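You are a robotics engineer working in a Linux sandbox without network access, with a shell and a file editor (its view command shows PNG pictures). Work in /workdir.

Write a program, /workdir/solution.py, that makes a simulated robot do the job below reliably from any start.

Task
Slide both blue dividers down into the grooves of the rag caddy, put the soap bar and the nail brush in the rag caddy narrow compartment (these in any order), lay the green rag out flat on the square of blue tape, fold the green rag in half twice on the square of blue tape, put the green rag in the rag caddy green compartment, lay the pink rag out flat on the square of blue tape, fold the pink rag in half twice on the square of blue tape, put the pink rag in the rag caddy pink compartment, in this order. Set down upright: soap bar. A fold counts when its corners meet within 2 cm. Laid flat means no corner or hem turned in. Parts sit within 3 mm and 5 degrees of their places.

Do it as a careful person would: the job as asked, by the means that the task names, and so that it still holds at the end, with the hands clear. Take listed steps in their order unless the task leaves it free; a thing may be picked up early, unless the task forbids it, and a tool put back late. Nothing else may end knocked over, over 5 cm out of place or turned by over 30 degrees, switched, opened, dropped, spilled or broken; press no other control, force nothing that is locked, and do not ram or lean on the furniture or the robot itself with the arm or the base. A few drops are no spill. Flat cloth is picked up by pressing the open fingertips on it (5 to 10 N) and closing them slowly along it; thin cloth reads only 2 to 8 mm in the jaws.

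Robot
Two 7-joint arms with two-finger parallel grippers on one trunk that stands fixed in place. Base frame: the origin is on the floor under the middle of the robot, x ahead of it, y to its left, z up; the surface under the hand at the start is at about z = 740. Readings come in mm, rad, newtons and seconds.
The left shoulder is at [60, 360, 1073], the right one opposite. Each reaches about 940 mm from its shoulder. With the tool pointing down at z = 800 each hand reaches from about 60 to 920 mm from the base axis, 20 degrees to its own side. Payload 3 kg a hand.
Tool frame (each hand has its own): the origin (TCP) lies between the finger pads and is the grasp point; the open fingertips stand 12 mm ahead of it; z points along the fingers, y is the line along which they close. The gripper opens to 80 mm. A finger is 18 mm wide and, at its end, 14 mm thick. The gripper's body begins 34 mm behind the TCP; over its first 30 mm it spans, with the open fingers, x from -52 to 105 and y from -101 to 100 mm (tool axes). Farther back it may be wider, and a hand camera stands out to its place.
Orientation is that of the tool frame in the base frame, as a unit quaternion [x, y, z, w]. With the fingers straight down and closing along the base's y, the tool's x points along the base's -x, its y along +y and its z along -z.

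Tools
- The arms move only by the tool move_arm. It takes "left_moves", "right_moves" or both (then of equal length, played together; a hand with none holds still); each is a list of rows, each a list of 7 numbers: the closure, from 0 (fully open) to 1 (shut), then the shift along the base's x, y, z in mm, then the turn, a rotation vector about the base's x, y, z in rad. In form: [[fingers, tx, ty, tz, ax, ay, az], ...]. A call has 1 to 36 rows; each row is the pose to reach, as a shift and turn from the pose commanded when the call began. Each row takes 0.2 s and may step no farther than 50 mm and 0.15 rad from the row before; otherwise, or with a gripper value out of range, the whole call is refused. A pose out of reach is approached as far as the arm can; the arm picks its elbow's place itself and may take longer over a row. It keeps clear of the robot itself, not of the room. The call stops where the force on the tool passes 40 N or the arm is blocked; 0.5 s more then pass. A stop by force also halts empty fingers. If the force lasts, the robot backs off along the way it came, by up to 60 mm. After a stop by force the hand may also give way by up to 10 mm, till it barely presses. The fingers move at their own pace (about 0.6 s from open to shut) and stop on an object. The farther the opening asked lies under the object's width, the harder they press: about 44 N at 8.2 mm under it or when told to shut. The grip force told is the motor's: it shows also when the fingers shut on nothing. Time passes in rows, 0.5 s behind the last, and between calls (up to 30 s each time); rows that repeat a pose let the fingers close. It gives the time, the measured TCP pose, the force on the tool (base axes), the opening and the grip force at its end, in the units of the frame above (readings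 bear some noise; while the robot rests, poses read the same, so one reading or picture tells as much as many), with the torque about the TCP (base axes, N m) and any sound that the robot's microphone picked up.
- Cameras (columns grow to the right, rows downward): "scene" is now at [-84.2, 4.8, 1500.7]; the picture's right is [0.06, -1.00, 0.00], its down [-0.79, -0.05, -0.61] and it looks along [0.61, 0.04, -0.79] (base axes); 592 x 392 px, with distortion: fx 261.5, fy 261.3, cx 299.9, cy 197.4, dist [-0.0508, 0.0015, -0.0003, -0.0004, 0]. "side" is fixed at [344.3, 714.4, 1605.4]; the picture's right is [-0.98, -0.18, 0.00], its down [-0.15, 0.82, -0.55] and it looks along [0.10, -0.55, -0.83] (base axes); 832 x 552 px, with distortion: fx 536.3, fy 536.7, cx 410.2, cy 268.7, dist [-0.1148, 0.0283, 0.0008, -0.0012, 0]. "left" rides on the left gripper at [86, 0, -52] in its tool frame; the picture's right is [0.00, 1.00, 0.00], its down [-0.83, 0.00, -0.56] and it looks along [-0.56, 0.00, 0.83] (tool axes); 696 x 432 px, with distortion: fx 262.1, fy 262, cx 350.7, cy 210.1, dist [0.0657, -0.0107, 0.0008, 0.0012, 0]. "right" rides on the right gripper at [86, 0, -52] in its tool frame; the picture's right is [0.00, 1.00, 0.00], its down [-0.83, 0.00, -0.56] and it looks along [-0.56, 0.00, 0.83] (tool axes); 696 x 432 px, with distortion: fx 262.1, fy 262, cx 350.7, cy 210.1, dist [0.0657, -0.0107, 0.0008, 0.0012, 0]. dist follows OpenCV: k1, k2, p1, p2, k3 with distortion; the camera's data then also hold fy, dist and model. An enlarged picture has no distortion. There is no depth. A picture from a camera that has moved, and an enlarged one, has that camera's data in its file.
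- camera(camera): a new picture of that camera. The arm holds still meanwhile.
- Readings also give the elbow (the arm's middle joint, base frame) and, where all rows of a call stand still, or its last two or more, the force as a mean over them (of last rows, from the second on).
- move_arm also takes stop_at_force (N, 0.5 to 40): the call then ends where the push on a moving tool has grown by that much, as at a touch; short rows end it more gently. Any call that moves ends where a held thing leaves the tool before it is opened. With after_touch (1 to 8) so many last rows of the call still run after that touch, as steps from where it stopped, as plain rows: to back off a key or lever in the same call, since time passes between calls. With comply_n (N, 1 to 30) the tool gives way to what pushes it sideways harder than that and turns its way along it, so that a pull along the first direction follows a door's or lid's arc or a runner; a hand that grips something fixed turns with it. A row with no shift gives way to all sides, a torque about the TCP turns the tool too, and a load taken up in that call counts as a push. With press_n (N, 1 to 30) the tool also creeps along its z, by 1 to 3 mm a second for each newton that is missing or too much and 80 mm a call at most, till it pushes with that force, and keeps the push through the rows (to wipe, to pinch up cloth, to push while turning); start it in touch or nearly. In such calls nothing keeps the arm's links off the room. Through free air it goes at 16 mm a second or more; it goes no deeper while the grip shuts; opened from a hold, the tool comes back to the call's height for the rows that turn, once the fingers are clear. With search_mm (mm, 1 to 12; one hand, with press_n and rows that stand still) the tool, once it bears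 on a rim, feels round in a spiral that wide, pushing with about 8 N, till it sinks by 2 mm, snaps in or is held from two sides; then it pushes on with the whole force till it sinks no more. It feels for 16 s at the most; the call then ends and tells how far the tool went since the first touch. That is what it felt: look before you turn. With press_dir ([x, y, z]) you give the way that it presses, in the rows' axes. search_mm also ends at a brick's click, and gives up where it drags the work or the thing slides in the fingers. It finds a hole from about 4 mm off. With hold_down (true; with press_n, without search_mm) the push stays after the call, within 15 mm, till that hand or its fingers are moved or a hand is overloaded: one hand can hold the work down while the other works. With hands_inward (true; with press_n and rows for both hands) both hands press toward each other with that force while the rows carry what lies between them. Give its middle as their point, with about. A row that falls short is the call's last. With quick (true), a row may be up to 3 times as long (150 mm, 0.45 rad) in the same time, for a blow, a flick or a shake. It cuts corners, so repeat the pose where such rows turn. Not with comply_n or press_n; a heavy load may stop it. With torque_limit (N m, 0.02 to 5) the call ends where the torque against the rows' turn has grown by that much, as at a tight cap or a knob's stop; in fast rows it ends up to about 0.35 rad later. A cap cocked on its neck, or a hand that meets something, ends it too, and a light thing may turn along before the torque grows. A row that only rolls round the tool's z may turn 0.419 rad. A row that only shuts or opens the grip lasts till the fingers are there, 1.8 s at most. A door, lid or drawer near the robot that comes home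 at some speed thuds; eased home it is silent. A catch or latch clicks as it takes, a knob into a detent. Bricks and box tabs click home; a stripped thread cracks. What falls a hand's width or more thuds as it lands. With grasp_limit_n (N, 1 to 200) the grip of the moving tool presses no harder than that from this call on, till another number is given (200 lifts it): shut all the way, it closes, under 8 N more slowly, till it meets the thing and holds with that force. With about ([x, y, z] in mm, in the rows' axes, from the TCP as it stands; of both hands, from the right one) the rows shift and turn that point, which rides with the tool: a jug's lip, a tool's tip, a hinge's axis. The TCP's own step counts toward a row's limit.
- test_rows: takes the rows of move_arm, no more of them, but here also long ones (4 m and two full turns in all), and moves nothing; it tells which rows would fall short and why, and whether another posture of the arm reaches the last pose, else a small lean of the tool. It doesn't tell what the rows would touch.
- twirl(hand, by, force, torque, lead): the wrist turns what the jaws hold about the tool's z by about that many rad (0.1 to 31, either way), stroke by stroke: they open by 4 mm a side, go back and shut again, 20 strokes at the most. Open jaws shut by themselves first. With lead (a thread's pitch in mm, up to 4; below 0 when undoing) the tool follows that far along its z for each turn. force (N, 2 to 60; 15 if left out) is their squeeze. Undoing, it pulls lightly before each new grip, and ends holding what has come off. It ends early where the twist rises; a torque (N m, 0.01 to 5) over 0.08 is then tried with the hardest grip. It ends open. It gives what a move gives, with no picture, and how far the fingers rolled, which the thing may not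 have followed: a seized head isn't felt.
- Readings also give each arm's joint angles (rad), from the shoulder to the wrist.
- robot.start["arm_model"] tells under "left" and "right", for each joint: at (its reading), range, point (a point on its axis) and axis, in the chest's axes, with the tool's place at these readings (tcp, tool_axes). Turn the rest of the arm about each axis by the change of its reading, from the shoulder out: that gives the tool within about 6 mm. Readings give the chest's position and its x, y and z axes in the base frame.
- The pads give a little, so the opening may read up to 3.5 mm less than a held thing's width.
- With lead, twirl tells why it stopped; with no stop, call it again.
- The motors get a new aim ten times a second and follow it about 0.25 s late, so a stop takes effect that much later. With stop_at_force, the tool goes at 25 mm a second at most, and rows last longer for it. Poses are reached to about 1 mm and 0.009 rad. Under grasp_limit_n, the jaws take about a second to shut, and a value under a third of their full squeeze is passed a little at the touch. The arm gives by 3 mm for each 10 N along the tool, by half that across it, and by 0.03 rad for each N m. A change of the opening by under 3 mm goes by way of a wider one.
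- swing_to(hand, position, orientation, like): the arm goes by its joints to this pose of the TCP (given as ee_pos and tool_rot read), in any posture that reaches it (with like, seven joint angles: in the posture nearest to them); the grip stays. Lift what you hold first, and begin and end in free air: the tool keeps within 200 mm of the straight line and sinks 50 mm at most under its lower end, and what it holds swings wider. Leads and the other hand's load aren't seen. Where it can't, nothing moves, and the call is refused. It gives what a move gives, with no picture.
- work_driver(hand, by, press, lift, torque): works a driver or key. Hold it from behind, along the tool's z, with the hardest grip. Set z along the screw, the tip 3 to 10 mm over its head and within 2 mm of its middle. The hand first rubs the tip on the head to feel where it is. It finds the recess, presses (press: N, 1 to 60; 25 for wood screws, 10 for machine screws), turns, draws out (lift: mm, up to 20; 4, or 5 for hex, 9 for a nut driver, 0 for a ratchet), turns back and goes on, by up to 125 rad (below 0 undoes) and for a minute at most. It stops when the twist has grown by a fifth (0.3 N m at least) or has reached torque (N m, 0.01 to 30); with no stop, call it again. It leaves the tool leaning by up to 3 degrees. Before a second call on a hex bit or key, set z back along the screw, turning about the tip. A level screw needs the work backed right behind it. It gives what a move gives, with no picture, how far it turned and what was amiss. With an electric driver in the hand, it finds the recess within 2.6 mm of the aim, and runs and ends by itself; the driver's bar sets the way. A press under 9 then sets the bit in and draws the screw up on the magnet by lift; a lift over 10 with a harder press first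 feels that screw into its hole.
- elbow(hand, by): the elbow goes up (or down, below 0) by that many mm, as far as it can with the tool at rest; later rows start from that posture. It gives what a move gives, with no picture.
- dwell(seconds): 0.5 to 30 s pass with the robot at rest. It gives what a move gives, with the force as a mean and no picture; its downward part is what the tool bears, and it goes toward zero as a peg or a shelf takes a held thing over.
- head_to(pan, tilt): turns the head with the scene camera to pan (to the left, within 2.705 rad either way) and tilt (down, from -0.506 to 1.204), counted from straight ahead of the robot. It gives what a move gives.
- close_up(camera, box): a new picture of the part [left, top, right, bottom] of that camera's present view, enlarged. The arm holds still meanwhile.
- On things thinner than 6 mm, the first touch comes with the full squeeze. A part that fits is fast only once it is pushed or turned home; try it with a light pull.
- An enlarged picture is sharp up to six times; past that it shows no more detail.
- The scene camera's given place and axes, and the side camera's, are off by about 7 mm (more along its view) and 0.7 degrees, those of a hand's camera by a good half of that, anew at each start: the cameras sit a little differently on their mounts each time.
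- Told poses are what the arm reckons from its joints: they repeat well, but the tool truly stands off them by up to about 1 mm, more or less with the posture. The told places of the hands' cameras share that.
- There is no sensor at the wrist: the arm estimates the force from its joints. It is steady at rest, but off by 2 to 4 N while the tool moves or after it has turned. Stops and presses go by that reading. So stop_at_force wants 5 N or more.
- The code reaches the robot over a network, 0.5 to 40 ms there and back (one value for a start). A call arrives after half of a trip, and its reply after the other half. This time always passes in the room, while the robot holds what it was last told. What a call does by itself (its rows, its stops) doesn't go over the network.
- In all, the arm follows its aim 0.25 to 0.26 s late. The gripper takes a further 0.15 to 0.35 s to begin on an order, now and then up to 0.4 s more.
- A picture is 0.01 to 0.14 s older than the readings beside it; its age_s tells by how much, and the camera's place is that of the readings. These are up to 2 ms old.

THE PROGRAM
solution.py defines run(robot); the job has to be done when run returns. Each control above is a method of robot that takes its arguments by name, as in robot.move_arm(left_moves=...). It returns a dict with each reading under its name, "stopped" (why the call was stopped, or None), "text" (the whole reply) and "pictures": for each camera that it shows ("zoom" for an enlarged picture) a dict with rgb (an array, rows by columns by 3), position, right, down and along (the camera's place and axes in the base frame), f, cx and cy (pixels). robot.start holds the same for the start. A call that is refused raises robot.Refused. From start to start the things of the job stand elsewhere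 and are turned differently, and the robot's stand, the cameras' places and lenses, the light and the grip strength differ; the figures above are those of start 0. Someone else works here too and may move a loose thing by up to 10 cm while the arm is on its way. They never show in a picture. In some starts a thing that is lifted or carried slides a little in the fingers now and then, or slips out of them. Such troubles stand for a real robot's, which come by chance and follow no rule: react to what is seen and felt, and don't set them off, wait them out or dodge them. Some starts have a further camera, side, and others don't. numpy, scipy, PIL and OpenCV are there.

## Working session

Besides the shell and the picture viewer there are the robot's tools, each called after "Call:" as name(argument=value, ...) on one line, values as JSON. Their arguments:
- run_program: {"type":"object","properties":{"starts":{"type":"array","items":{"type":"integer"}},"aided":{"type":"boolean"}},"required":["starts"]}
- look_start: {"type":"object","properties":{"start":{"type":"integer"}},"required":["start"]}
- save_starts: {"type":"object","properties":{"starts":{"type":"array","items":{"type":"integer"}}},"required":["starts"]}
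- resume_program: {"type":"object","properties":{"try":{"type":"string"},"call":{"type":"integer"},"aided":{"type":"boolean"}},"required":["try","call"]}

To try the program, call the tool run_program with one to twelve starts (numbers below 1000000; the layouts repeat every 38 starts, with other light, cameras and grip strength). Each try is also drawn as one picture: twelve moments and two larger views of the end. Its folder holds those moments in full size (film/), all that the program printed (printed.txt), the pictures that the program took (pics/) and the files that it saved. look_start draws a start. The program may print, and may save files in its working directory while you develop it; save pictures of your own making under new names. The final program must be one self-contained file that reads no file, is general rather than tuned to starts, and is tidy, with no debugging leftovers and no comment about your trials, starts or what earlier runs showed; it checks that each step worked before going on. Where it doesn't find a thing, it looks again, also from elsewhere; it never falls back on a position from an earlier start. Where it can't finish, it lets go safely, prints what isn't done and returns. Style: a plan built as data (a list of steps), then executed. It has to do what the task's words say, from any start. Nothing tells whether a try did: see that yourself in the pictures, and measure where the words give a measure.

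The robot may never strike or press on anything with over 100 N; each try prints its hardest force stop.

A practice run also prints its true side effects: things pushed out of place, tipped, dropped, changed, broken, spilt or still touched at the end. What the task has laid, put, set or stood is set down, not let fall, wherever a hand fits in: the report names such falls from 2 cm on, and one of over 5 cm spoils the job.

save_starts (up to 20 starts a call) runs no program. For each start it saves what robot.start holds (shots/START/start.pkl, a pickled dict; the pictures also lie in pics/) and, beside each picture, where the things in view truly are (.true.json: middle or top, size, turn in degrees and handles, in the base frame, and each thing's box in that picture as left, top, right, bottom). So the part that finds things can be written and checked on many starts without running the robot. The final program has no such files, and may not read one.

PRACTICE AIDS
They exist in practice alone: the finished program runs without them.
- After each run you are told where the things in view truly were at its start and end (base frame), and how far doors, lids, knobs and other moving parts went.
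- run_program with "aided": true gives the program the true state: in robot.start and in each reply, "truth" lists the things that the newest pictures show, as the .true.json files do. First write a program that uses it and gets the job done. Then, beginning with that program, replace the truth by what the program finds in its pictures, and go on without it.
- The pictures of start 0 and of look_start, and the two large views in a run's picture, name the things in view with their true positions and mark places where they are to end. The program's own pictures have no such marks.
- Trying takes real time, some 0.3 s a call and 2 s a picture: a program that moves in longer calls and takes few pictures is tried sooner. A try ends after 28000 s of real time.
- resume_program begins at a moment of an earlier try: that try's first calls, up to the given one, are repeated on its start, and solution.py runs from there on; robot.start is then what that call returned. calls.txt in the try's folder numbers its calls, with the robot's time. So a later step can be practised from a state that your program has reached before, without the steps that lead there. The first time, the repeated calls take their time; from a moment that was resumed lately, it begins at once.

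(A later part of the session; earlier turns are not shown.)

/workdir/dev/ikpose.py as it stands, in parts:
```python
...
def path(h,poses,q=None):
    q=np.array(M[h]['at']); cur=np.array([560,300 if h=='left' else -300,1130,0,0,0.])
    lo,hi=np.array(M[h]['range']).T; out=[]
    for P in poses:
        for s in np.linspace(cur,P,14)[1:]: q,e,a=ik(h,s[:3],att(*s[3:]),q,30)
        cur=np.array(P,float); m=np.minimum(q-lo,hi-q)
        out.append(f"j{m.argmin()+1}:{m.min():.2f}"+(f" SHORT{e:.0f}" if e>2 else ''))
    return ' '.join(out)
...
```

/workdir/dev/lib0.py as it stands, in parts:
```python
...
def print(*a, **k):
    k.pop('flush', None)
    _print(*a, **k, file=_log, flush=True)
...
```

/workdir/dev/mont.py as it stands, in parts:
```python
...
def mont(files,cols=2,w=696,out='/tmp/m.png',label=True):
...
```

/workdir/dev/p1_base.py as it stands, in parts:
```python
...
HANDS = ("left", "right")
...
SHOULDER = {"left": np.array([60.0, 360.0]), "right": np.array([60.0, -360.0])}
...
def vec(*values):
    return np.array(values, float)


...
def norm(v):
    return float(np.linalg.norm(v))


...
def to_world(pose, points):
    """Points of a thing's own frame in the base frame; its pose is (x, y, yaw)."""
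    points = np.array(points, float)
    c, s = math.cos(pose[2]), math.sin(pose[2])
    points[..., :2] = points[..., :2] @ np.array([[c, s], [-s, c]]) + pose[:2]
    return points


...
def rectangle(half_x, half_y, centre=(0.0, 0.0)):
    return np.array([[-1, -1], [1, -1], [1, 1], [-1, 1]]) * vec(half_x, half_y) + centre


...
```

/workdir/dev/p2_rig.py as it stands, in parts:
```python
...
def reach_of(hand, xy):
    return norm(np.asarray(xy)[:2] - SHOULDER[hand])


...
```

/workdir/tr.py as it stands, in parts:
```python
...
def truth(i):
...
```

```bash
cd /workdir/dev; cat e5.py e6.py e14.py e13.py e21.py e19.py
```

```text
def other(h): return 'left' if h == 'right' else 'right'
HANG_Z = 1275.0
def hang_xy(holder): return vec(520, SIGN[holder] * 45)
def facing(h): return -SIGN[h] * math.pi / 2

def scan(rig, holder, colour, z, n, step):
    free = other(holder); H = hang_xy(holder)
    y0 = facing(holder) - SIGN[holder] * 0.0 - step * (n - 1) / 2
    rig.move({holder: [Aim(), Aim(at(H, HANG_Z), yaw=y0, pitch=0)], free: [Aim((520, SIGN[free] * 230, 1120), yaw=facing(free), gap=80), Aim((H[0], H[1] + SIGN[free] * 250, z), pitch=-1.2)]}, rest=3)
    say(rig, 'scan')
    out = []
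    for k in range(n):
        if k: rig.go(holder, Aim(yaw=y0 + k * step, rows=4), rest=1)
        v = rig.look(free)
        out.append(dict(rgb=v.rgb.astype(np.uint8), view=dict(position=v.place, right=v.axes[0], down=v.axes[1], along=v.axes[2], f=v.focal[0], fy=v.focal[1], cx=v.centre[0], cy=v.centre[1], dist=v.dist), wood=v.wood, state=rig.state(holder), colour=colour, truth=_G['truth'][colour + ' rag']))
    _G['n'] += 1
    pickle.dump(out, open(f'scan{_G["n"]}.pkl', 'wb'))
    return true_rag(colour)

def take(rig, holder, colour, k, inset, lift):
    free = other(holder); H = hang_xy(holder)
    c = np.array(_G['truth'][colour + ' rag']['own_corners'])[k]
    want = SIGN[free] * math.pi / 2
    y = rig.state(holder)[3] + want - bearing(c[:2] - H)
    y = easy_yaw(holder, H, y, 2 * math.pi)
    rig.go(holder, Aim(yaw=y), rest=4)
    rig.look(free); c = true_rag(colour)[k]
    p = c + vec(0, -SIGN[free] * inset, lift)
    rig.go(free, Aim(p + vec(0, SIGN[free] * 90, 0), pitch=-1.57), Aim(p, pace=25))
    rig.look(free)
    rig.go(free, Aim(gap=0)); say(rig, 'took')
    rig.look(free); true_rag(colour)
    return p

def run(robot):
    dbg_truth(robot.start)
    rig = Rig(robot)
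    T = setup(rig)
    colour = 'green' if abs(T[0] - 490) < 20 else 'pink'
    o = see_rag(rig, T, colour)
    ok = np.array([reach_of('right', p) > 320 and p[1] > T[1] - 380 for p in o.points])
    tip = o.points[np.argmax(np.linalg.norm(o.points - o.centre, axis=1) * ok)]
    d = o.inward(tip); g = tip + 17 * d
    pinch(rig, {'right': (g, easy_yaw('right', g, bearing(d)))}, gap=40, z=2)
    rig.go('right', Aim(at((g + hang_xy('right')) / 2, 1100)))
    c = scan(rig, 'right', colour, 1010, 6, 0.5)
    k = int(np.argmin(c[:, 2]))
    take(rig, 'right', colour, k, 0, 16)
    rig.go('right', Aim((520, -150, 1230), gap=0), Aim((520, -170, 1230), gap=80, rows=3), Aim((520, -280, 1200), yaw=1.57))
    rig.go('left', Aim((520, 45, 1150)))
    c = scan(rig, 'left', colour, 1010, 10, 0.5)
    H = hang_xy('left')
    k2 = max([(k + 1) % 4, (k + 3) % 4], key=lambda j: norm(c[j, :2] - (H + c[(k + 2) % 4, :2]) / 2))
    p = take(rig, 'left', colour, k2, 12, 10)
    span = norm(p - rig.place('left')); log('span', span)
    z = 1100
    rig.move({'left': [Aim((600, T[1] + span / 2 - 25, 1200), yaw=-1.57), Aim((620, T[1] + span / 2, z))], 'right': [Aim((600, T[1] - span / 2 + 45, 1080), pitch=-0.8), Aim((620, T[1] - span / 2, z), pitch=0)]}, rest=3)
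    say(rig, 'spread')
    rig.zoom('scene', np.array([[620, T[1] - 200, 1130], [620, T[1] + 200, 820]])); true_rag(colour)
    x0, x1 = T[0] + 215, T[0] - 112
    rig.move({h: [Aim((x0, None, 740 + 275)), Aim(rows=2), Aim((x0 - 110, None, 740 + 215), pace=40), Aim((x1 + 10, None, 740 + 22), pace=40), Aim((x1, None, 740 + 14), pace=10)] for h in HANDS})
    say(rig, 'laid')
    for h in HANDS: rig.look(h)
    release(rig, HANDS)
    say(rig, 'parked')
    o = see_rag(rig, T, colour)
    dbg_top(o.top, f'laid {o.area / RAG ** 2:.2f}', [o.points], [], colour)


def tpose(name):
    t = _G['truth'][name]
    return vec(*(t.get('centre') or t['top'])[:2], math.radians(t['yaw']))

def keep(views, tag):
    out = []
    for v in views:
        out.append(dict(rgb=v.rgb.astype(np.uint8), camera=v.camera, view=dict(position=v.place, right=v.axes[0], down=v.axes[1], along=v.axes[2], f=v.focal[0], fy=v.focal[1], cx=v.centre[0], cy=v.centre[1], dist=v.dist), wood=v.wood, truth=dict(_G['truth'])))
    pickle.dump(out, open(tag + '.pkl', 'wb'))

def run(robot):
    dbg_truth(robot.start)
    rig = Rig(robot)
    T = setup(rig)
    C = tpose('rag caddy'); B = tpose('divider board')
    h = 'left'
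    views = []
    for own, z, dyaw in (((0, 23), 860, 0), ((0, 23), 860, math.pi), ((0, 150), 860, 0), ((0, -100), 860, 0), ((0, -20), 960, math.pi / 2)):
        own = vec(*own) * (1, 1 if own[1] != 23 else -1)
        p = to_world(C, own)
        yaw = easy_yaw(h, p, C[2]) + dyaw
        yaw = easy_yaw(h, p, yaw, 2 * math.pi)
        rig.go(h, Aim(at(p, z), yaw=yaw, gap=80), rest=1)
        say(rig, 'view', h)
        views.append(rig.look(h))
        if z < 900 and own[1] != -100:
            for sx in (-1, 1):
                views.append(rig.zoom(h, to_world(C, np.array([[sx * 86 + a, own[1] + b, c] for a in (-12, 12) for b in (-12, 12) for c in (746, 780)]))))
    keep(views, 'caddy')
    views = []
    for own, z, dyaw in (((-65, 0), 880, 0), ((-65, 0), 880, math.pi / 2), ((100, 0), 880, 0), ((100, 0), 880, math.pi / 2)):
        p = to_world(B, vec(*own))
        yaw = easy_yaw(h, p, B[2] + dyaw)
        rig.go(h, Aim(at(p, z), yaw=yaw, gap=80), rest=1)
        views.append(rig.look(h))
        views.append(rig.zoom(h, to_world(B, np.array([[own[0] + a, b, c] for a in (-70, 70) for b in (-45, 45) for c in (746, 780)]))))
    keep(views, 'board')
    # divider by truth
    D = _G['truth']['dividers'][0]
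    for k, D in enumerate(list(_G['truth']['dividers'])):
        p = vec(*D['centre'][:2]); yaw = easy_yaw(h, p, math.radians(D['yaw']))
        rig.go(h, Aim(at(p, 860), yaw=yaw, gap=26), Aim(at(p, 800)), Aim(at(p, 779), pace=15))
        rig.look(h)
        rig.go(h, Aim(gap=0)); say(rig, 'grip', h)
        rig.go(h, Aim(at(p, 800), pace=12), Aim(at(p, 870))); say(rig, 'lift', h)
        v1 = rig.look(h)
        q = to_world(C, vec(0, (-23, 150.5)[k])); yaw = easy_yaw(h, q, C[2])
        rig.go(h, Aim(at(q, 870), yaw=yaw), Aim(at(q, 821), pace=25), rest=2); say(rig, 'over', h)
        keep([v1, rig.look(h)], f'held{k}')
        r = rig.call('move_arm', left_moves=[[1, 0, 0, -10, 0, 0, 0], [1, 0, 0, -25, 0, 0, 0], [1, 0, 0, -42, 0, 0, 0]], stop_at_force=8); say(rig, 'down', h)
        rig.look(h)
        if rig.place(h)[2] > 785:
            r = rig.call('move_arm', left_moves=[[1, 0, 0, 0, 0, 0, 0]] * 3, press_n=12, search_mm=5); say(rig, 'search', h); log(r['text'])
            rig.look(h)
        rig.go(h, Aim(gap=26)); rig.go(h, Aim((None, None, 880)))
        rig.look(h)
        log(_G['truth']['dividers'], _G['truth']['rag caddy'])
    # board by a pair of posts
    p = to_world(B, vec(-15, 22)); yaw = easy_yaw(h, p, B[2])
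    rig.go(h, Aim(at(p, 860), yaw=yaw, gap=40), Aim(at(p, 790)))
    v1 = rig.look(h)
    rig.go(h, Aim(at(p, 761), pace=10), stop_at_force=10)
    rig.go(h, Aim(gap=0)); say(rig, 'post', h)
    keep([v1, rig.look(h)], 'post')
    rig.go(h, Aim(at(p + (60, 0), None) if False else (p[0] + 70, p[1], None), pace=15), stop_at_force=20); say(rig, 'dragged', h)
    rig.go(h, Aim(gap=40)); rig.go(h, Aim((None, None, 880))); rig.look(h)
    log(_G['truth']['divider board'])
    # caddy by its wall
    p = to_world(C, vec(86, 40)); yaw = easy_yaw(h, p, C[2] + math.pi / 2)
    rig.go(h, Aim(at(p, 880), yaw=yaw, gap=36), Aim(at(p, 800)), Aim(at(p, 768), pace=15))
    rig.go(h, Aim(gap=0)); say(rig, 'wall', h)
    rig.go(h, Aim((p[0] + 40, p[1] + 60, None), pace=15), stop_at_force=20); say(rig, 'dragged', h)
    rig.go(h, Aim(yaw=yaw + 0.4, rows=6), stop_at_force=20); say(rig, 'turned', h)
    rig.go(h, Aim(gap=36)); rig.go(h, Aim((None, None, 880))); rig.look(h)
    log(_G['truth']['rag caddy'])


def touch_z(rig, pitch):
    return rig.table + TIP * math.cos(pitch) + 9 * abs(math.sin(pitch))

def run(robot):
    rig = rig_resume(robot)
    T = vec(490, -40)
    for k in range(3):
        c = peek(rig, 'green', T)[:, :2]
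        d = [norm(c[0] - c[2]), norm(c[1] - c[3])]
        log('diagonals', d)
        if abs(d[0] - d[1]) < 3: break
        i = int(np.argmin(d))
        ends = sorted([c[i], c[i + 2]], key=lambda p: -p[1])
        e = unit(ends[0] - ends[1])
        pull = abs(d[0] - d[1]) / 4 + 2
        P = {h: p - SIGN[h] * 24 * e for h, p in zip(HANDS, ends)}
        rig.move({h: [Aim(at(P[h], 830), yaw=facing(h), gap=6), Aim(at(P[h], 768)), Aim(at(P[h], 752), pace=8)] for h in HANDS}, rest=1)
        say(rig, 'pressed')
        rig.move({h: [Aim(at(P[h] + SIGN[h] * pull * e, 752), pace=3)] for h in HANDS}, rest=1)
        say(rig, 'pulled'); rig.look('left'); true_rag('green')
        rig.move({h: [Aim((None, None, 800), pace=20), park_aim(rig, h)] for h in HANDS})
    c = peek(rig, 'green', T)[:, :2]
    m = {'left': (c[0] + c[1]) / 2, 'right': (c[2] + c[3]) / 2}
    e = unit(m['left'] - m['right'])
    P = {h: m[h] - SIGN[h] * 18 * e for h in HANDS}
    span = norm(P['left'] - P['right'])
    rig.move({h: [Aim(at(P[h], 820), yaw=facing(h) + wrap(bearing(e) - math.pi / 2), gap=30), Aim(at(P[h], 768)), Aim(at(P[h], 752), pace=6)] for h in P}, rest=1)
    rig.move({h: [Aim(gap=0)] for h in HANDS}, rest=2); say(rig, 'pinched')
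    rig.move({h: [Aim((None, None, 800), pace=25), Aim((None, None, 895), pace=40), Aim((T[0] + 160, T[1] + SIGN[h] * span / 2, 890), yaw=facing(h))] for h in HANDS})
    rig.move({h: [Aim((None, None, 872)), Aim((T[0] + 60, None, 825), pace=30), Aim((T[0] - 45, None, 772), pace=30), Aim((T[0] - 55, None, 765), pace=10)] for h in HANDS})
    rig.move({h: [Aim(gap=20)] for h in HANDS})
    rig.move({h: [Aim((T[0] - 75, None, 790), pace=15), Aim((None, None, 860))] for h in HANDS})
    rig.look('left')
    rig.move({h: [park_aim(rig, h)] for h in HANDS})
    c = peek(rig, 'green', T)[:, :2]
    log('FOLD1 miss', c[0] - c[1], c[3] - c[2])


def touch_z(rig, pitch):
    return rig.table + TIP * math.cos(pitch) + 9 * abs(math.sin(pitch))

def run(robot):
    rig = rig_resume(robot)
    T = vec(490, -40)
    c = peek(rig, 'green', T)[:, :2]
    a, b = (c[0] + c[1]) / 2, (c[2] + c[3]) / 2
    e = unit(a - b); n = left_of(e); hem = (a + b) / 2
    P = {'right': hem + INSET * n, 'left': hem + (INSET + 88) * n}
    off = {'left': -44, 'right': 44}
    y = wrap(bearing(e) - math.pi / 2)
    Y = {'left': y, 'right': y + math.pi}
    pitch = -0.38; z0 = touch_z(rig, pitch)
    rig.move({h: [Aim(at(P[h] + (np.sign(off[h]) * 60, SIGN[h] * 120), 900), yaw=Y[h], pitch=pitch, gap=GAP), Aim(at(P[h], 820)), Aim(at(P[h], z0 + 16))] for h in HANDS})
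    say(rig, f'hover {P} {z0 + 16}')
    rig.move({h: [Aim(at(P[h], z0 - DEPTH), yaw=Y[h], pitch=pitch, roll=0, pace=6)] for h in HANDS}, rest=1)
    say(rig, 'down')
    if MODE == 'fast':
        rig.move({h: [Aim(gap=0)] for h in HANDS}, rest=2)
    elif MODE == 'rows':
        rig.move({h: [Aim((None, None, z0 - DEPTH + 0.3 * (k % 2)), gap=g) for k, g in enumerate(np.linspace(GAP, 0, 13)[1:])] for h in HANDS}, rest=2)
    elif MODE == 'press':
        rig.move({h: [Aim(gap=0, rows=12)] for h in HANDS}, rest=2, press_n=9, press_dir=[0, 0, -1])
    elif MODE == 'limit':
        rig.move({h: [Aim(gap=0)] for h in HANDS}, rest=2, grasp_limit_n=6)
        say(rig, 'soft')
        rig.move({h: [Aim(gap=0)] for h in HANDS}, rest=2, grasp_limit_n=200)
    say(rig, 'pinched'); fingers(rig, 'right'); true_rag('green')
    rig.move({h: [Aim((None, None, 800), pace=15), Aim((None, None, 890), pace=30), Aim((T[0] + off[h], T[1] - 130, 890), yaw=(h == 'right') * math.pi)] for h in HANDS})
    say(rig, 'top'); [rig.look(h) for h in HANDS]; true_rag('green')
    rig.move({h: [Aim((None, None, 866)), Aim((None, T[1] - 45, 822), pace=30), Aim((None, T[1] + 50, 772), pace=30), Aim((None, T[1] + 58, 764), pace=10)] for h in HANDS})
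    rig.move({h: [Aim(gap=24)] for h in HANDS})
    rig.move({h: [Aim((None, None, 820), pace=20)] for h in HANDS})
    rig.look('right')
    rig.move({h: [Aim((T[0] + 2 * off[h], T[1] + 50 + SIGN[h] * 150, 930)), park_aim(rig, h)] for h in HANDS})
    c = peek(rig, 'green', T, 110)
    log('FOLD2 miss', np.linalg.norm(c[:, None] - c[None], axis=2).max())


def run(robot):
    rig = rig_resume(robot)
    rig.gap = {h: 0.0 for h in HANDS}; rig.yaw['right'] = math.pi
    def see(tag):
        rig.look('right'); c = true_rag('green'); log(tag, 'miss', np.linalg.norm(c[:, None] - c[None], axis=2).max().round(1), (c - c[1]).astype(int).tolist(), c[1])
    def go(path, **k): rig.move({h: [Aim((None, y, z), roll=-SIGN[h] * r, pace=p) for y, z, r, p in path] for h in HANDS}, **k)
    for name, path in (('shallow', ((-170, 872, 0, 25), (-20, 842, 0, 25), (40, 810, 0, 25), (70, 772, 0, 25))),
                       ('shallow fast', ((-170, 872, 0, 49), (-20, 842, 0, 49), (40, 810, 0, 49), (70, 772, 0, 25))),
                       ('shallow roll', ((-170, 874, 0.5, 25), (-20, 842, 0.5, 25), (40, 810, 0.45, 25), (70, 772, 0.1, 25))),
                       ('plain', ((-130, 872, 0, 25), (-30, 825, 0, 25), (70, 772, 0, 25)))):
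        go([(path[0][0], 888, path[0][2], 30)], rest=2); see('hang')
        go(path); see(name)
        go([(30, 820, 0, 25), (-40, 888, 0, 30)])


def run(robot):
    rig = rig_resume(robot)
    rig.yaw['right'] = math.pi
    T = vec(490, -40); h = 'left'
    off = {'left': -44, 'right': 44}
    def see(tag):
        rig.look(h); c = true_rag('green'); log(tag, 'miss', np.linalg.norm(c[:, None] - c[None], axis=2).max().round(1), c - c[1]) if False else log(tag, 'miss', np.linalg.norm(c[:, None] - c[None], axis=2).max().round(1), (c - c[1]).astype(int).tolist())
    rig.gap = {k: 0.0 for k in HANDS}
    y = T[1] + 45
    rig.move({k: [Aim((None, y + dy, z), roll=-SIGN[k] * r, pace=p) for dy, z, r, p in ((-175, 885, PRE, 30), (-165, 866, PRE, 30), (-90, 830, PRE, 25), (-45, 800, PRE, 25), (-10, 775, 0.2, 20), (0, 768, 0.1, 10))] for k in HANDS})
    see('laid'); say(rig, 'laid')
    rig.move({k: [Aim(gap=24)] for k in HANDS}); rig.move({k: [Aim((None, None, 820), pitch=-0.38, roll=0, pace=20)] for k in HANDS}); see('folded')
    rig.move({k: [Aim((T[0] + 2 * off[k], T[1] + 50 + SIGN[k] * 150, 930)), park_aim(rig, k)] for k in HANDS})
    rig.look('scene')
    o = see_rag(rig, T, 'green')
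    front = np.percentile(o.body[:, 1], 99.5); x = o.centre[0]
    log('front', front, x)
    p = vec(x, front + 6.5 + CLEAR - GAP / 2)
    rig.go(h, Aim(at(p, 820), yaw=0, roll=TILT, gap=GAP), Aim(at(p, 775))); see('before')
    rig.go(h, Aim(at(p, ZP), pace=6), rest=1); say(rig, 'down', h); rig.look(h)
    rig.go(h, Aim(gap=0)); say(rig, 'pinched', h); see('pinched')
    t = _G['truth']['rag caddy green compartment']; q = vec(*t['top'][:2]); yaw = math.radians(t['yaw'])
    u = heading(yaw); u = u if u[1] > 0 else -u
    rig.go(h, Aim((None, p[1] - 30, 820), roll=0, pace=25), Aim((None, p[1] - 60, 905), pace=30), Aim(at(q - 135 * u, 895), yaw=bearing(u) - math.pi / 2), rest=2)
    see('hang')
    rig.go(h, *[Aim(at(q + s * u, z), pace=20, roll=r) for s, z, r in ((-110, 885, -ROLL), (-40, 845, -ROLL), (20, 825, -ROLL))]); see('over')
    rig.go(h, *[Aim(at(q + s * u, z), pace=20, roll=r) for s, z, r in ((58, 800, 0), (60, 772, 0))])
    say(rig, 'in', h); see('in')
    rig.go(h, Aim(at(q + 54 * u, 772), gap=18)); rig.go(h, Aim((None, None, 830), pace=25)); see('free'); rig.go(h, park_aim(rig, h))
    c = peek(rig, 'green', q, 110)
```

```bash
cd /workdir; cat tr.py dev/off.py dev/offv.py dev/plan_view.py dev/mont.py; python3 - <<'E'
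import json,glob
f=sorted(glob.glob('shots/0/pics/*scene*.true.json'))[0]
print(open(f).read()[:5000])
E
ls runs
```

```text
import json,glob,pickle,numpy as np
def truth(i):
    out={}
    for f in glob.glob(f'/workdir/shots/{i}/pics/*.true.json'):
        for t in json.load(open(f))['things']:
            k=t['name']
            if k=='divider':
                out.setdefault('dividers',{})[tuple(t['centre'])]=t
            else: out[k]=t
    out['dividers']=list(out['dividers'].values())
    return out
if __name__=='__main__':
    names=set()
    for i in range(20):
        t=truth(i); d=pickle.load(open(f'shots/{i}/start.pkl','rb'))
        names|=set(t)
        f=lambda k:(t[k].get('centre') or t[k].get('top'),t[k]['yaw']) if k in t else None
        print(i,'caddy',f('rag caddy'),t['rag caddy']['size'],'board',f('divider board'),'tape',f('square of blue tape'),t['square of blue tape']['size'],'G',t['green rag']['centre'],'P',t['pink rag']['centre'], list(d['pictures']))
        print('    ',d['left_ee_pos'],d['right_ee_pos'],d['chest position'],d['pictures']['scene']['position'],d['pictures']['scene']['f'],d['pictures']['left']['f'],d['pictures']['left']['rgb'].shape, t['soap bar']['size'],t['nail brush']['size'],t['dividers'][0]['size'])
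    print(names)
import sys,json,glob,pickle,os,time
sys.path.insert(0,'/workdir'); sys.path.insert(0,'/workdir/dev')
import numpy as np,cv2
from tr import truth
from mont import mont
def loadpic(f):
    p=json.load(open(f[:-4]+'.json')); p['rgb']=cv2.imread(f)[...,::-1].copy(); return p
def start(i): return pickle.load(open(f'/workdir/shots/{i}/start.pkl','rb'))
def topimg(top): return np.ascontiguousarray(np.clip(top.rgb*top.seen[...,None],0,255).astype(np.uint8)[::-1,::-1,::-1])
def toppx(top,P):
    c=top.cells(P); return np.stack([top.seen.shape[1]-1-c[...,1],top.seen.shape[0]-1-c[...,0]],-1)
from off import *
import math
exec(open('/workdir/dev/p1_base.py').read()); exec(open('/workdir/dev/p3_fit.py').read())
def loadviews(f):
    out=[]
    for d in pickle.load(open(f,'rb')):
        v=View(dict(d['view'],rgb=d['rgb']),d.get('camera','x'),np.zeros(6),d['wood']); v.truth=d.get('truth'); out.append(v)
    return out
def owntop(v,pose,lo,hi,z,step,grid=10):
    xs,ys=np.arange(lo[0],hi[0],step),np.arange(lo[1],hi[1],step)
    g=np.stack(np.meshgrid(xs,ys),-1)
    px=v.project(np.dstack([to_world(pose,g),np.full(g.shape[:2],z)]))
    im=(v.sample(px)*v.inside(px)[...,None]).clip(0,255).astype(np.uint8)[...,::-1].copy()
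    for x in np.arange(math.ceil(lo[0]/grid)*grid,hi[0],grid):
        c=int(round((x-lo[0])/step)); im[:8,c]=255; im[::12,c]=255; cv2.putText(im,str(int(x)),(c+1,20),0,0.35,(0,255,255))
    for y in np.arange(math.ceil(lo[1]/grid)*grid,hi[1],grid):
        r=int(round((y-lo[1])/step)); im[r,:8]=255; im[r,::12]=255; cv2.putText(im,str(int(y)),(9,r+4),0,0.35,(0,255,255))
    return im
import sys; sys.path.insert(0,'/workdir')
from tr import truth
import numpy as np, cv2, math
from mont import mont
exec(open('/workdir/dev/p1_base.py').read())
def layout(i):
    t=truth(i); L={}
    items=t if isinstance(t,list) else list(t.values())
    return t
if __name__=='__main__':
    t=truth(0); print(type(t), list(t)[:20] if isinstance(t,dict) else t[0])
import sys,cv2,numpy as np
def mont(files,cols=2,w=696,out='/tmp/m.png',label=True):
    ims=[]
    for f in files:
        im=cv2.imread(f) if isinstance(f,str) else f
        h=int(round(im.shape[0]*w/im.shape[1]))
        im=cv2.resize(im,(w,h),interpolation=cv2.INTER_AREA if im.shape[1]>w else cv2.INTER_CUBIC)
        if label and isinstance(f,str):
            p=f.split('/'); t=(p[-3][:3]+p[-3][9:] if len(p)>2 and p[-2] in('pics','film') else '')+' '+p[-1][:-4]
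            cv2.putText(im,t,(4,14),0,0.5,(0,0,0),3);cv2.putText(im,t,(4,14),0,0.5,(0,255,255),1)
        ims.append(im)
    rows=[]
    for i in range(0,len(ims),cols):
        r=ims[i:i+cols]; H=max(x.shape[0] for x in r)
        r=[np.pad(x,((0,H-x.shape[0]),(0,0),(0,0))) for x in r]+[np.zeros((H,w,3),np.uint8)]*(cols-len(r))
        rows.append(np.hstack(r))
    cv2.imwrite(out,np.vstack(rows))
if __name__=='__main__':
    mont(sys.argv[3:],int(sys.argv[1]),int(sys.argv[2]))
{"time_s": 0.0, "things": [{"name": "rag caddy", "centre": [506.0, 347.0, 760.0], "size": [180.0, 400.0, 40.0], "yaw": 117.0, "tilt": 0, "foot_top_z": [740.0, 780.0], "box": [183, 147, 257, 246]}, {"name": "divider", "centre": [553.0, 33.0, 769.0], "size": [173.0, 6.0, 46.0], "yaw": 16.0, "tilt": 0, "foot_top_z": [746.0, 792.0], "box": [296, 162, 308, 205]}, {"name": "divider", "centre": [541.0, 76.0, 769.0], "size": [173.0, 6.0, 46.0], "yaw": 16.0, "tilt": 0, "foot_top_z": [746.0, 792.0], "box": [285, 164, 296, 207]}, {"name": "soap bar", "centre": [676.0, 90.0, 764.0], "size": [52.0, 26.0, 36.0], "yaw": 106.0, "tilt": 0, "foot_top_z": [746.0, 782.0], "box": [282, 154, 296, 166]}, {"name": "rag caddy narrow compartment", "top": [351.0, 269.0, 746.0], "size": [164.0, 38.0], "yaw": 117.0}, {"name": "nail brush", "centre": [737.0, 107.0, 764.0], "size": [64.0, 26.0, 36.0], "yaw": 106.0, "tilt": 0, "foot_top_z": [746.0, 782.0], "box": [279, 144, 294, 155]}, {"name": "green rag", "centre": [355.0, -306.0, 757.0], "corners": [[285.0, -381.0, 741.0], [397.0, -377.0, 753.0], [380.0, -184.0, 741.0], [332.0, -191.0, 747.0]], "top_z": 782.0, "own_corners": [[285.0, -381.0, 741.0], [346.0, -305.0, 741.0], [380.0, -184.0, 741.0], [313.0, -342.0, 742.0]], "lies_open": 0.26, "box": [363, 218, 429, 257]}, {"name":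 "square of blue tape", "top": [440.0, -40.0, 740.0], "size": [350.0, 350.0], "yaw": -90.0}, {"name": "rag caddy green compartment", "top": [604.0, 395.0, 746.0], "size": [164.0, 164.0], "yaw": 117.0}, {"name": "pink rag", "centre": [601.0, -301.0, 761.0], "corners": [[507.0, -347.0, 751.0], [548.0, -400.0, 756.0], [674.0, -273.0, 744.0], [644.0, -225.0, 751.0]], "top_z": 801.0, "own_corners": [[634.0, -337.0, 746.0], [663.0, -238.0, 766.0], [635.0, -250.0, 762.0], [533.0, -394.0, 741.0]], "lies_open": 0.29, "box": [367, 164, 418, 200]}, {"name": "rag caddy pink compartment", "top": [449.0, 318.0, 746.0], "size": [164.0, 164.0], "yaw": 117.0}, {"name": "divider board", "centre": [610.0, 72.0, 750.0], "size": [320.0, 80.0, 20.0], "yaw": 16.0, "tilt": 0, "foot_top_z": [740.0, 760.0], "box": [276, 148, 313, 210]}]}
002_start0
003_start12
003_start13
003_start6
003_start7
004_start12
004_start13
004_start6
004_start7
005_start1
005_start12
005_start13
005_start7
006_start1
006_start12
006_start13
006_start50
006_start6
006_start7
007_start15
007_start3
008_start50
009_start50
010_start50
011_start50
012_start50
013_start50
014_start50
015_start50
016_start50
017_start50
018_start50
019_start50
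020_start50
021_start50
022_start50
023_start50
024_start50
025_start50
026_start50
027_start50
```

View /workdir/start0/pics/000_scene.png

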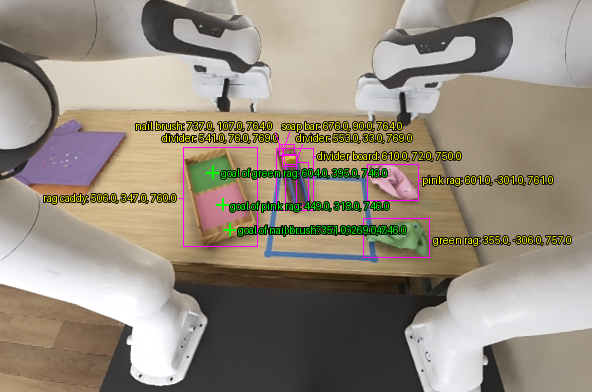

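```bash
cd /workdir/dev; cat > plan_view.py <<'E'
import sys; sys.path.insert(0,'/workdir')
from tr import truth
import numpy as np, cv2, math
from mont import mont
exec(open('/workdir/dev/p1_base.py').read())
def pose(t): return vec(*(t.get('centre') or t['top'])[:2], math.radians(t['yaw']))
S=0.3
def px(P):
    P=np.asarray(P,float); return np.rint(np.stack([(900-P[...,1])*S,(1130-P[...,0])*S],-1)).astype(np.int32)
def canvas(T):
    im=np.full((int(1000*S),int(1550*S),3),255,np.uint8)
    cv2.polylines(im,[px([[T[0]-220,900],[T[0]-220,T[1]-500],[T[0]+580,T[1]-500],[T[0]+580,900]])],False,(0,0,0),1)
    cv2.polylines(im,[px(rectangle(175,175,T[:2]))],True,(255,0,0),2)
    for h in HANDS:
        for r in (330,790): cv2.circle(im,tuple(px(SHOULDER[h]).tolist()),int(r*S),(200,200,200) if h=='right' else (150,200,150),1)
    return im
def draw_caddy(im,C,col=(0,100,200)):
    cv2.polylines(im,[px(to_world(C,rectangle(90,200)))],True,col,2)
    cv2.circle(im,tuple(px(to_world(C,vec(0,-110))).tolist()),5,(0,160,0),-1)
def draw_board(im,B,col=(0,0,100)):
    cv2.polylines(im,[px(to_world(B,rectangle(160,40)))],True,col,2)
    for x in (68,132): cv2.circle(im,tuple(px(to_world(B,vec(x,0))).tolist()),3,(0,200,200),-1)
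if __name__=='__main__':
    ims=[]
    for i in range(20):
        t=truth(i); T=pose(t['square of blue tape']); C=pose(t['rag caddy']); B=pose(t['divider board'])
        im=canvas(T); draw_caddy(im,C); draw_board(im,B)
        for c,col in (('green',(0,200,0)),('pink',(200,100,255))): cv2.polylines(im,[px(np.array(t[c+' rag']['corners'])[:,:2])],True,col,2)
        cv2.putText(im,str(i),(5,20),0,0.7,(0,0,0),2); ims.append(im)
        pts={'d':to_world(B,vec(-65,0)),'soap':to_world(B,vec(68,0)),'brush':to_world(B,vec(132,0)),'g1':to_world(C,vec(0,-23)),'g2':to_world(C,vec(0,150)),'green':to_world(C,vec(0,-110))}
        print(i,'T',T[:2],'C',(C[:2]-T[:2]),round(math.degrees(C[2])),'B',B[:2]-T[:2],round(math.degrees(B[2])),{k:(int(reach_of('left',p)),int(reach_of('right',p))) for k,p in pts.items()})
    mont(ims,4,465,label=False)
E
python3 plan_view.py
```

```text
Traceback (most recent call last):
  File "/workdir/dev/plan_view.py", line 31, in <module>
    print(i,'T',T[:2],'C',(C[:2]-T[:2]),round(math.degrees(C[2])),'B',B[:2]-T[:2],round(math.degrees(B[2])),{k:(int(reach_of('left',p)),int(reach_of('right',p))) for k,p in pts.items()})
                                                                                                                    ^^^^^^^^
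NameError: name 'reach_of' is not defined
```

View /tmp/m.png

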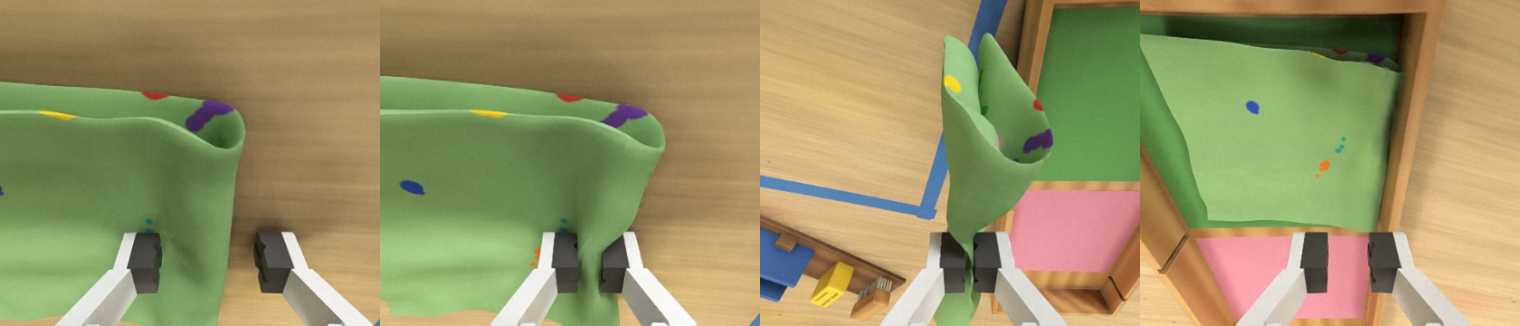

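```bash
cd /workdir/dev; sed -i "s|^exec(open('/workdir/dev/p1_base.py').read())|exec(open('/workdir/dev/p1_base.py').read()); exec(open('/workdir/dev/p2_rig.py').read())|" plan_view.py; python3 plan_view.py
```

```text
0 T [440. -40.] C [ 66. 387.] 117 B [170. 112.] 16 {'d': (575, 639), 'soap': (671, 762), 'brush': (722, 823), 'g1': (466, 855), 'g2': (322, 711), 'green': (545, 932)}
1 T [490. -40.] C [103. 336.] -100 B [257.  52.] -19 {'d': (705, 738), 'soap': (837, 828), 'brush': (901, 875), 'g1': (513, 834), 'g2': (686, 927), 'green': (427, 797)}
2 T [ 440. -140.] C [-20. 368.] 179 B [255. -23.] 40 {'d': (813, 605), 'soap': (837, 728), 'brush': (856, 788), 'g1': (376, 709), 'g2': (455, 565), 'green': (362, 786)}
3 T [440. -90.] C [141. 388.] -88 B [ 35. 140.] 4 {'d': (470, 535), 'soap': (571, 636), 'brush': (623, 688), 'g1': (501, 824), 'g2': (673, 943), 'green': (416, 772)}Traceback (most recent call last):
  File "/workdir/dev/plan_view.py", line 26, in <module>
    t=truth(i); T=pose(t['square of blue tape']); C=pose(t['rag caddy']); B=pose(t['divider board'])
                                                                                 ~^^^^^^^^^^^^^^^^^
KeyError: 'divider board'
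```

View /tmp/m.png

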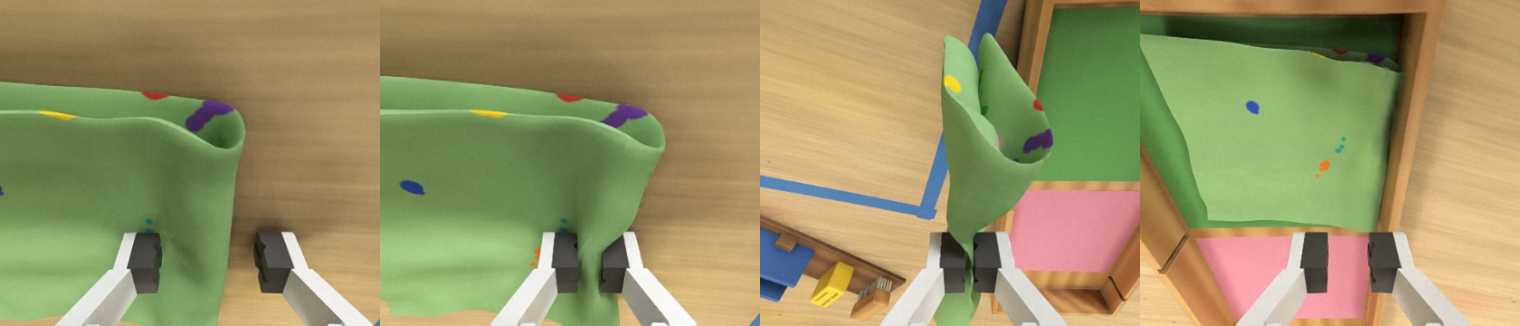

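```bash
cd /workdir/dev; python3 - <<'E'
s=open('/workdir/tr.py').read()
s=s.replace("""    out['dividers']=list(out['dividers'].values())
""","""    out['dividers']=list(out['dividers'].values())
    if 'divider board' not in out:
        d=np.mean([t['centre'] for t in out['dividers']],axis=0); b=np.array(out['nail brush']['centre']); u=(b-d)[:2]/np.linalg.norm((b-d)[:2])
        out['divider board']=dict(centre=[*(d[:2]+65*u),750.0],yaw=float(np.degrees(np.arctan2(u[1],u[0]))))
""")
open('/workdir/tr.py','w').write(s)
E
python3 plan_view.py
```

```text
0 T [440. -40.] C [ 66. 387.] 117 B [170. 112.] 16 {'d': (575, 639), 'soap': (671, 762), 'brush': (722, 823), 'g1': (466, 855), 'g2': (322, 711), 'green': (545, 932)}
1 T [490. -40.] C [103. 336.] -100 B [257.  52.] -19 {'d': (705, 738), 'soap': (837, 828), 'brush': (901, 875), 'g1': (513, 834), 'g2': (686, 927), 'green': (427, 797)}
2 T [ 440. -140.] C [-20. 368.] 179 B [255. -23.] 40 {'d': (813, 605), 'soap': (837, 728), 'brush': (856, 788), 'g1': (376, 709), 'g2': (455, 565), 'green': (362, 786)}
3 T [440. -90.] C [141. 388.] -88 B [ 35. 140.] 4 {'d': (470, 535), 'soap': (571, 636), 'brush': (623, 688), 'g1': (501, 824), 'g2': (673, 943), 'green': (416, 772)}
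4 T [540. -90.] C [ 56. 207.] 175 B [298.55900866 -16.56963566] 112 {'d': (960, 825), 'soap': (854, 817), 'brush': (806, 821), 'g1': (581, 734), 'g2': (653, 617), 'green': (561, 801)}
5 T [440. -90.] C [ 47. 343.] -7 B [296. -31.] -7 {'d': (773, 659), 'soap': (890, 778), 'brush': (947, 837), 'g1': (443, 726), 'g2': (447, 882), 'green': (466, 651)}
6 T [440. -90.] C [ 45. 415.] -81 B [313.   6.] 7 {'d': (774, 683), 'soap': (876, 811), 'brush': (928, 874), 'g1': (404, 791), 'g2': (573, 911), 'green': (320, 738)}
7 T [440. -90.] C [-14. 360.] 16 B [344. 116.] -137 {'d': (824, 883), 'soap': (774, 754), 'brush': (757, 693), 'g1': (388, 712), 'g2': (329, 839), 'green': (442, 657)}
8 T [390. -90.] C [-37. 122.] -165 B [298.   4.] -84 {'d': (728, 707), 'soap': (816, 667), 'brush': (863, 657), 'g1': (419, 503), 'g2': (577, 413), 'green': (345, 564)}
9 T [ 490. -140.] C [ 47. 298.] -92 B [126.  12.] -117 {'d': (726, 653), 'soap': (759, 552), 'brush': (782, 509), 'g1': (496, 689), 'g2': (660, 809), 'green': (417, 638)}
10 T [390. -40.] C [ 76. 234.] -6 B [386.1982772  -77.95979854] 78 {'d': (886, 724), 'soap': (838, 793), 'brush': (821, 831), 'g1': (445, 667), 'g2': (422, 819), 'green': (481, 594)}
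11 T [440. -90.] C [147. 296.] 129 B [337. -63.] 34 {'d': (861, 684), 'soap': (907, 811), 'brush': (935, 872), 'g1': (562, 796), 'g2': (479, 625), 'green': (618, 882)}
12 T [490. -40.] C [ 87. 331.] -73 B [284.  10.] 63 {'d': (818, 736), 'soap': (814, 841), 'brush': (820, 894), 'g1': (500, 812), 'g2': (660, 958), 'green': (424, 743)}
13 T [440. -90.] C [172. 313.] 75 B [405.70912555 -59.35821765] -94 {'d': (906, 836), 'soap': (971, 794), 'brush': (1007, 780), 'g1': (591, 814), 'g2': (418, 743), 'green': (678, 860)}
14 T [540. -40.] C [ 87. 363.] 68 B [147.  13.] 44 {'d': (723, 647), 'soap': (756, 775), 'brush': (780, 837), 'g1': (590, 894), 'g2': (428, 854), 'green': (673, 927)}
15 T [490. -40.] C [105. 421.] -157 B [33. 89.] -6 {'d': (501, 575), 'soap': (618, 665), 'brush': (677, 713), 'g1': (527, 926), 'g2': (605, 846), 'green': (506, 975)}
16 T [490. -40.] C [-20. 303.] -31 B [330. 141.] 44 {'d': (775, 825), 'soap': (836, 955), 'brush': (871, 1018), 'g1': (414, 722), 'g2': (488, 895), 'green': (401, 635)}
17 T [490. -40.] C [128. 259.] 175 B [169. -98.] -13 {'d': (721, 585), 'soap': (840, 696), 'brush': (898, 752), 'g1': (572, 822), 'g2': (617, 693), 'green': (568, 892)}
18 T [540. -90.] C [ 24. 388.] -17 B [192.  78.] 4 {'d': (714, 697), 'soap': (825, 819), 'brush': (881, 879), 'g1': (504, 807), 'g2': (553, 970), 'green': (500, 726)}
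19 T [490. -40.] C [ 48. 244.] 160 B [279. 183.] 96 {'d': (769, 839), 'soap': (717, 904), 'brush': (700, 941), 'g1': (504, 760), 'g2': (519, 600), 'green': (518, 843)}
```

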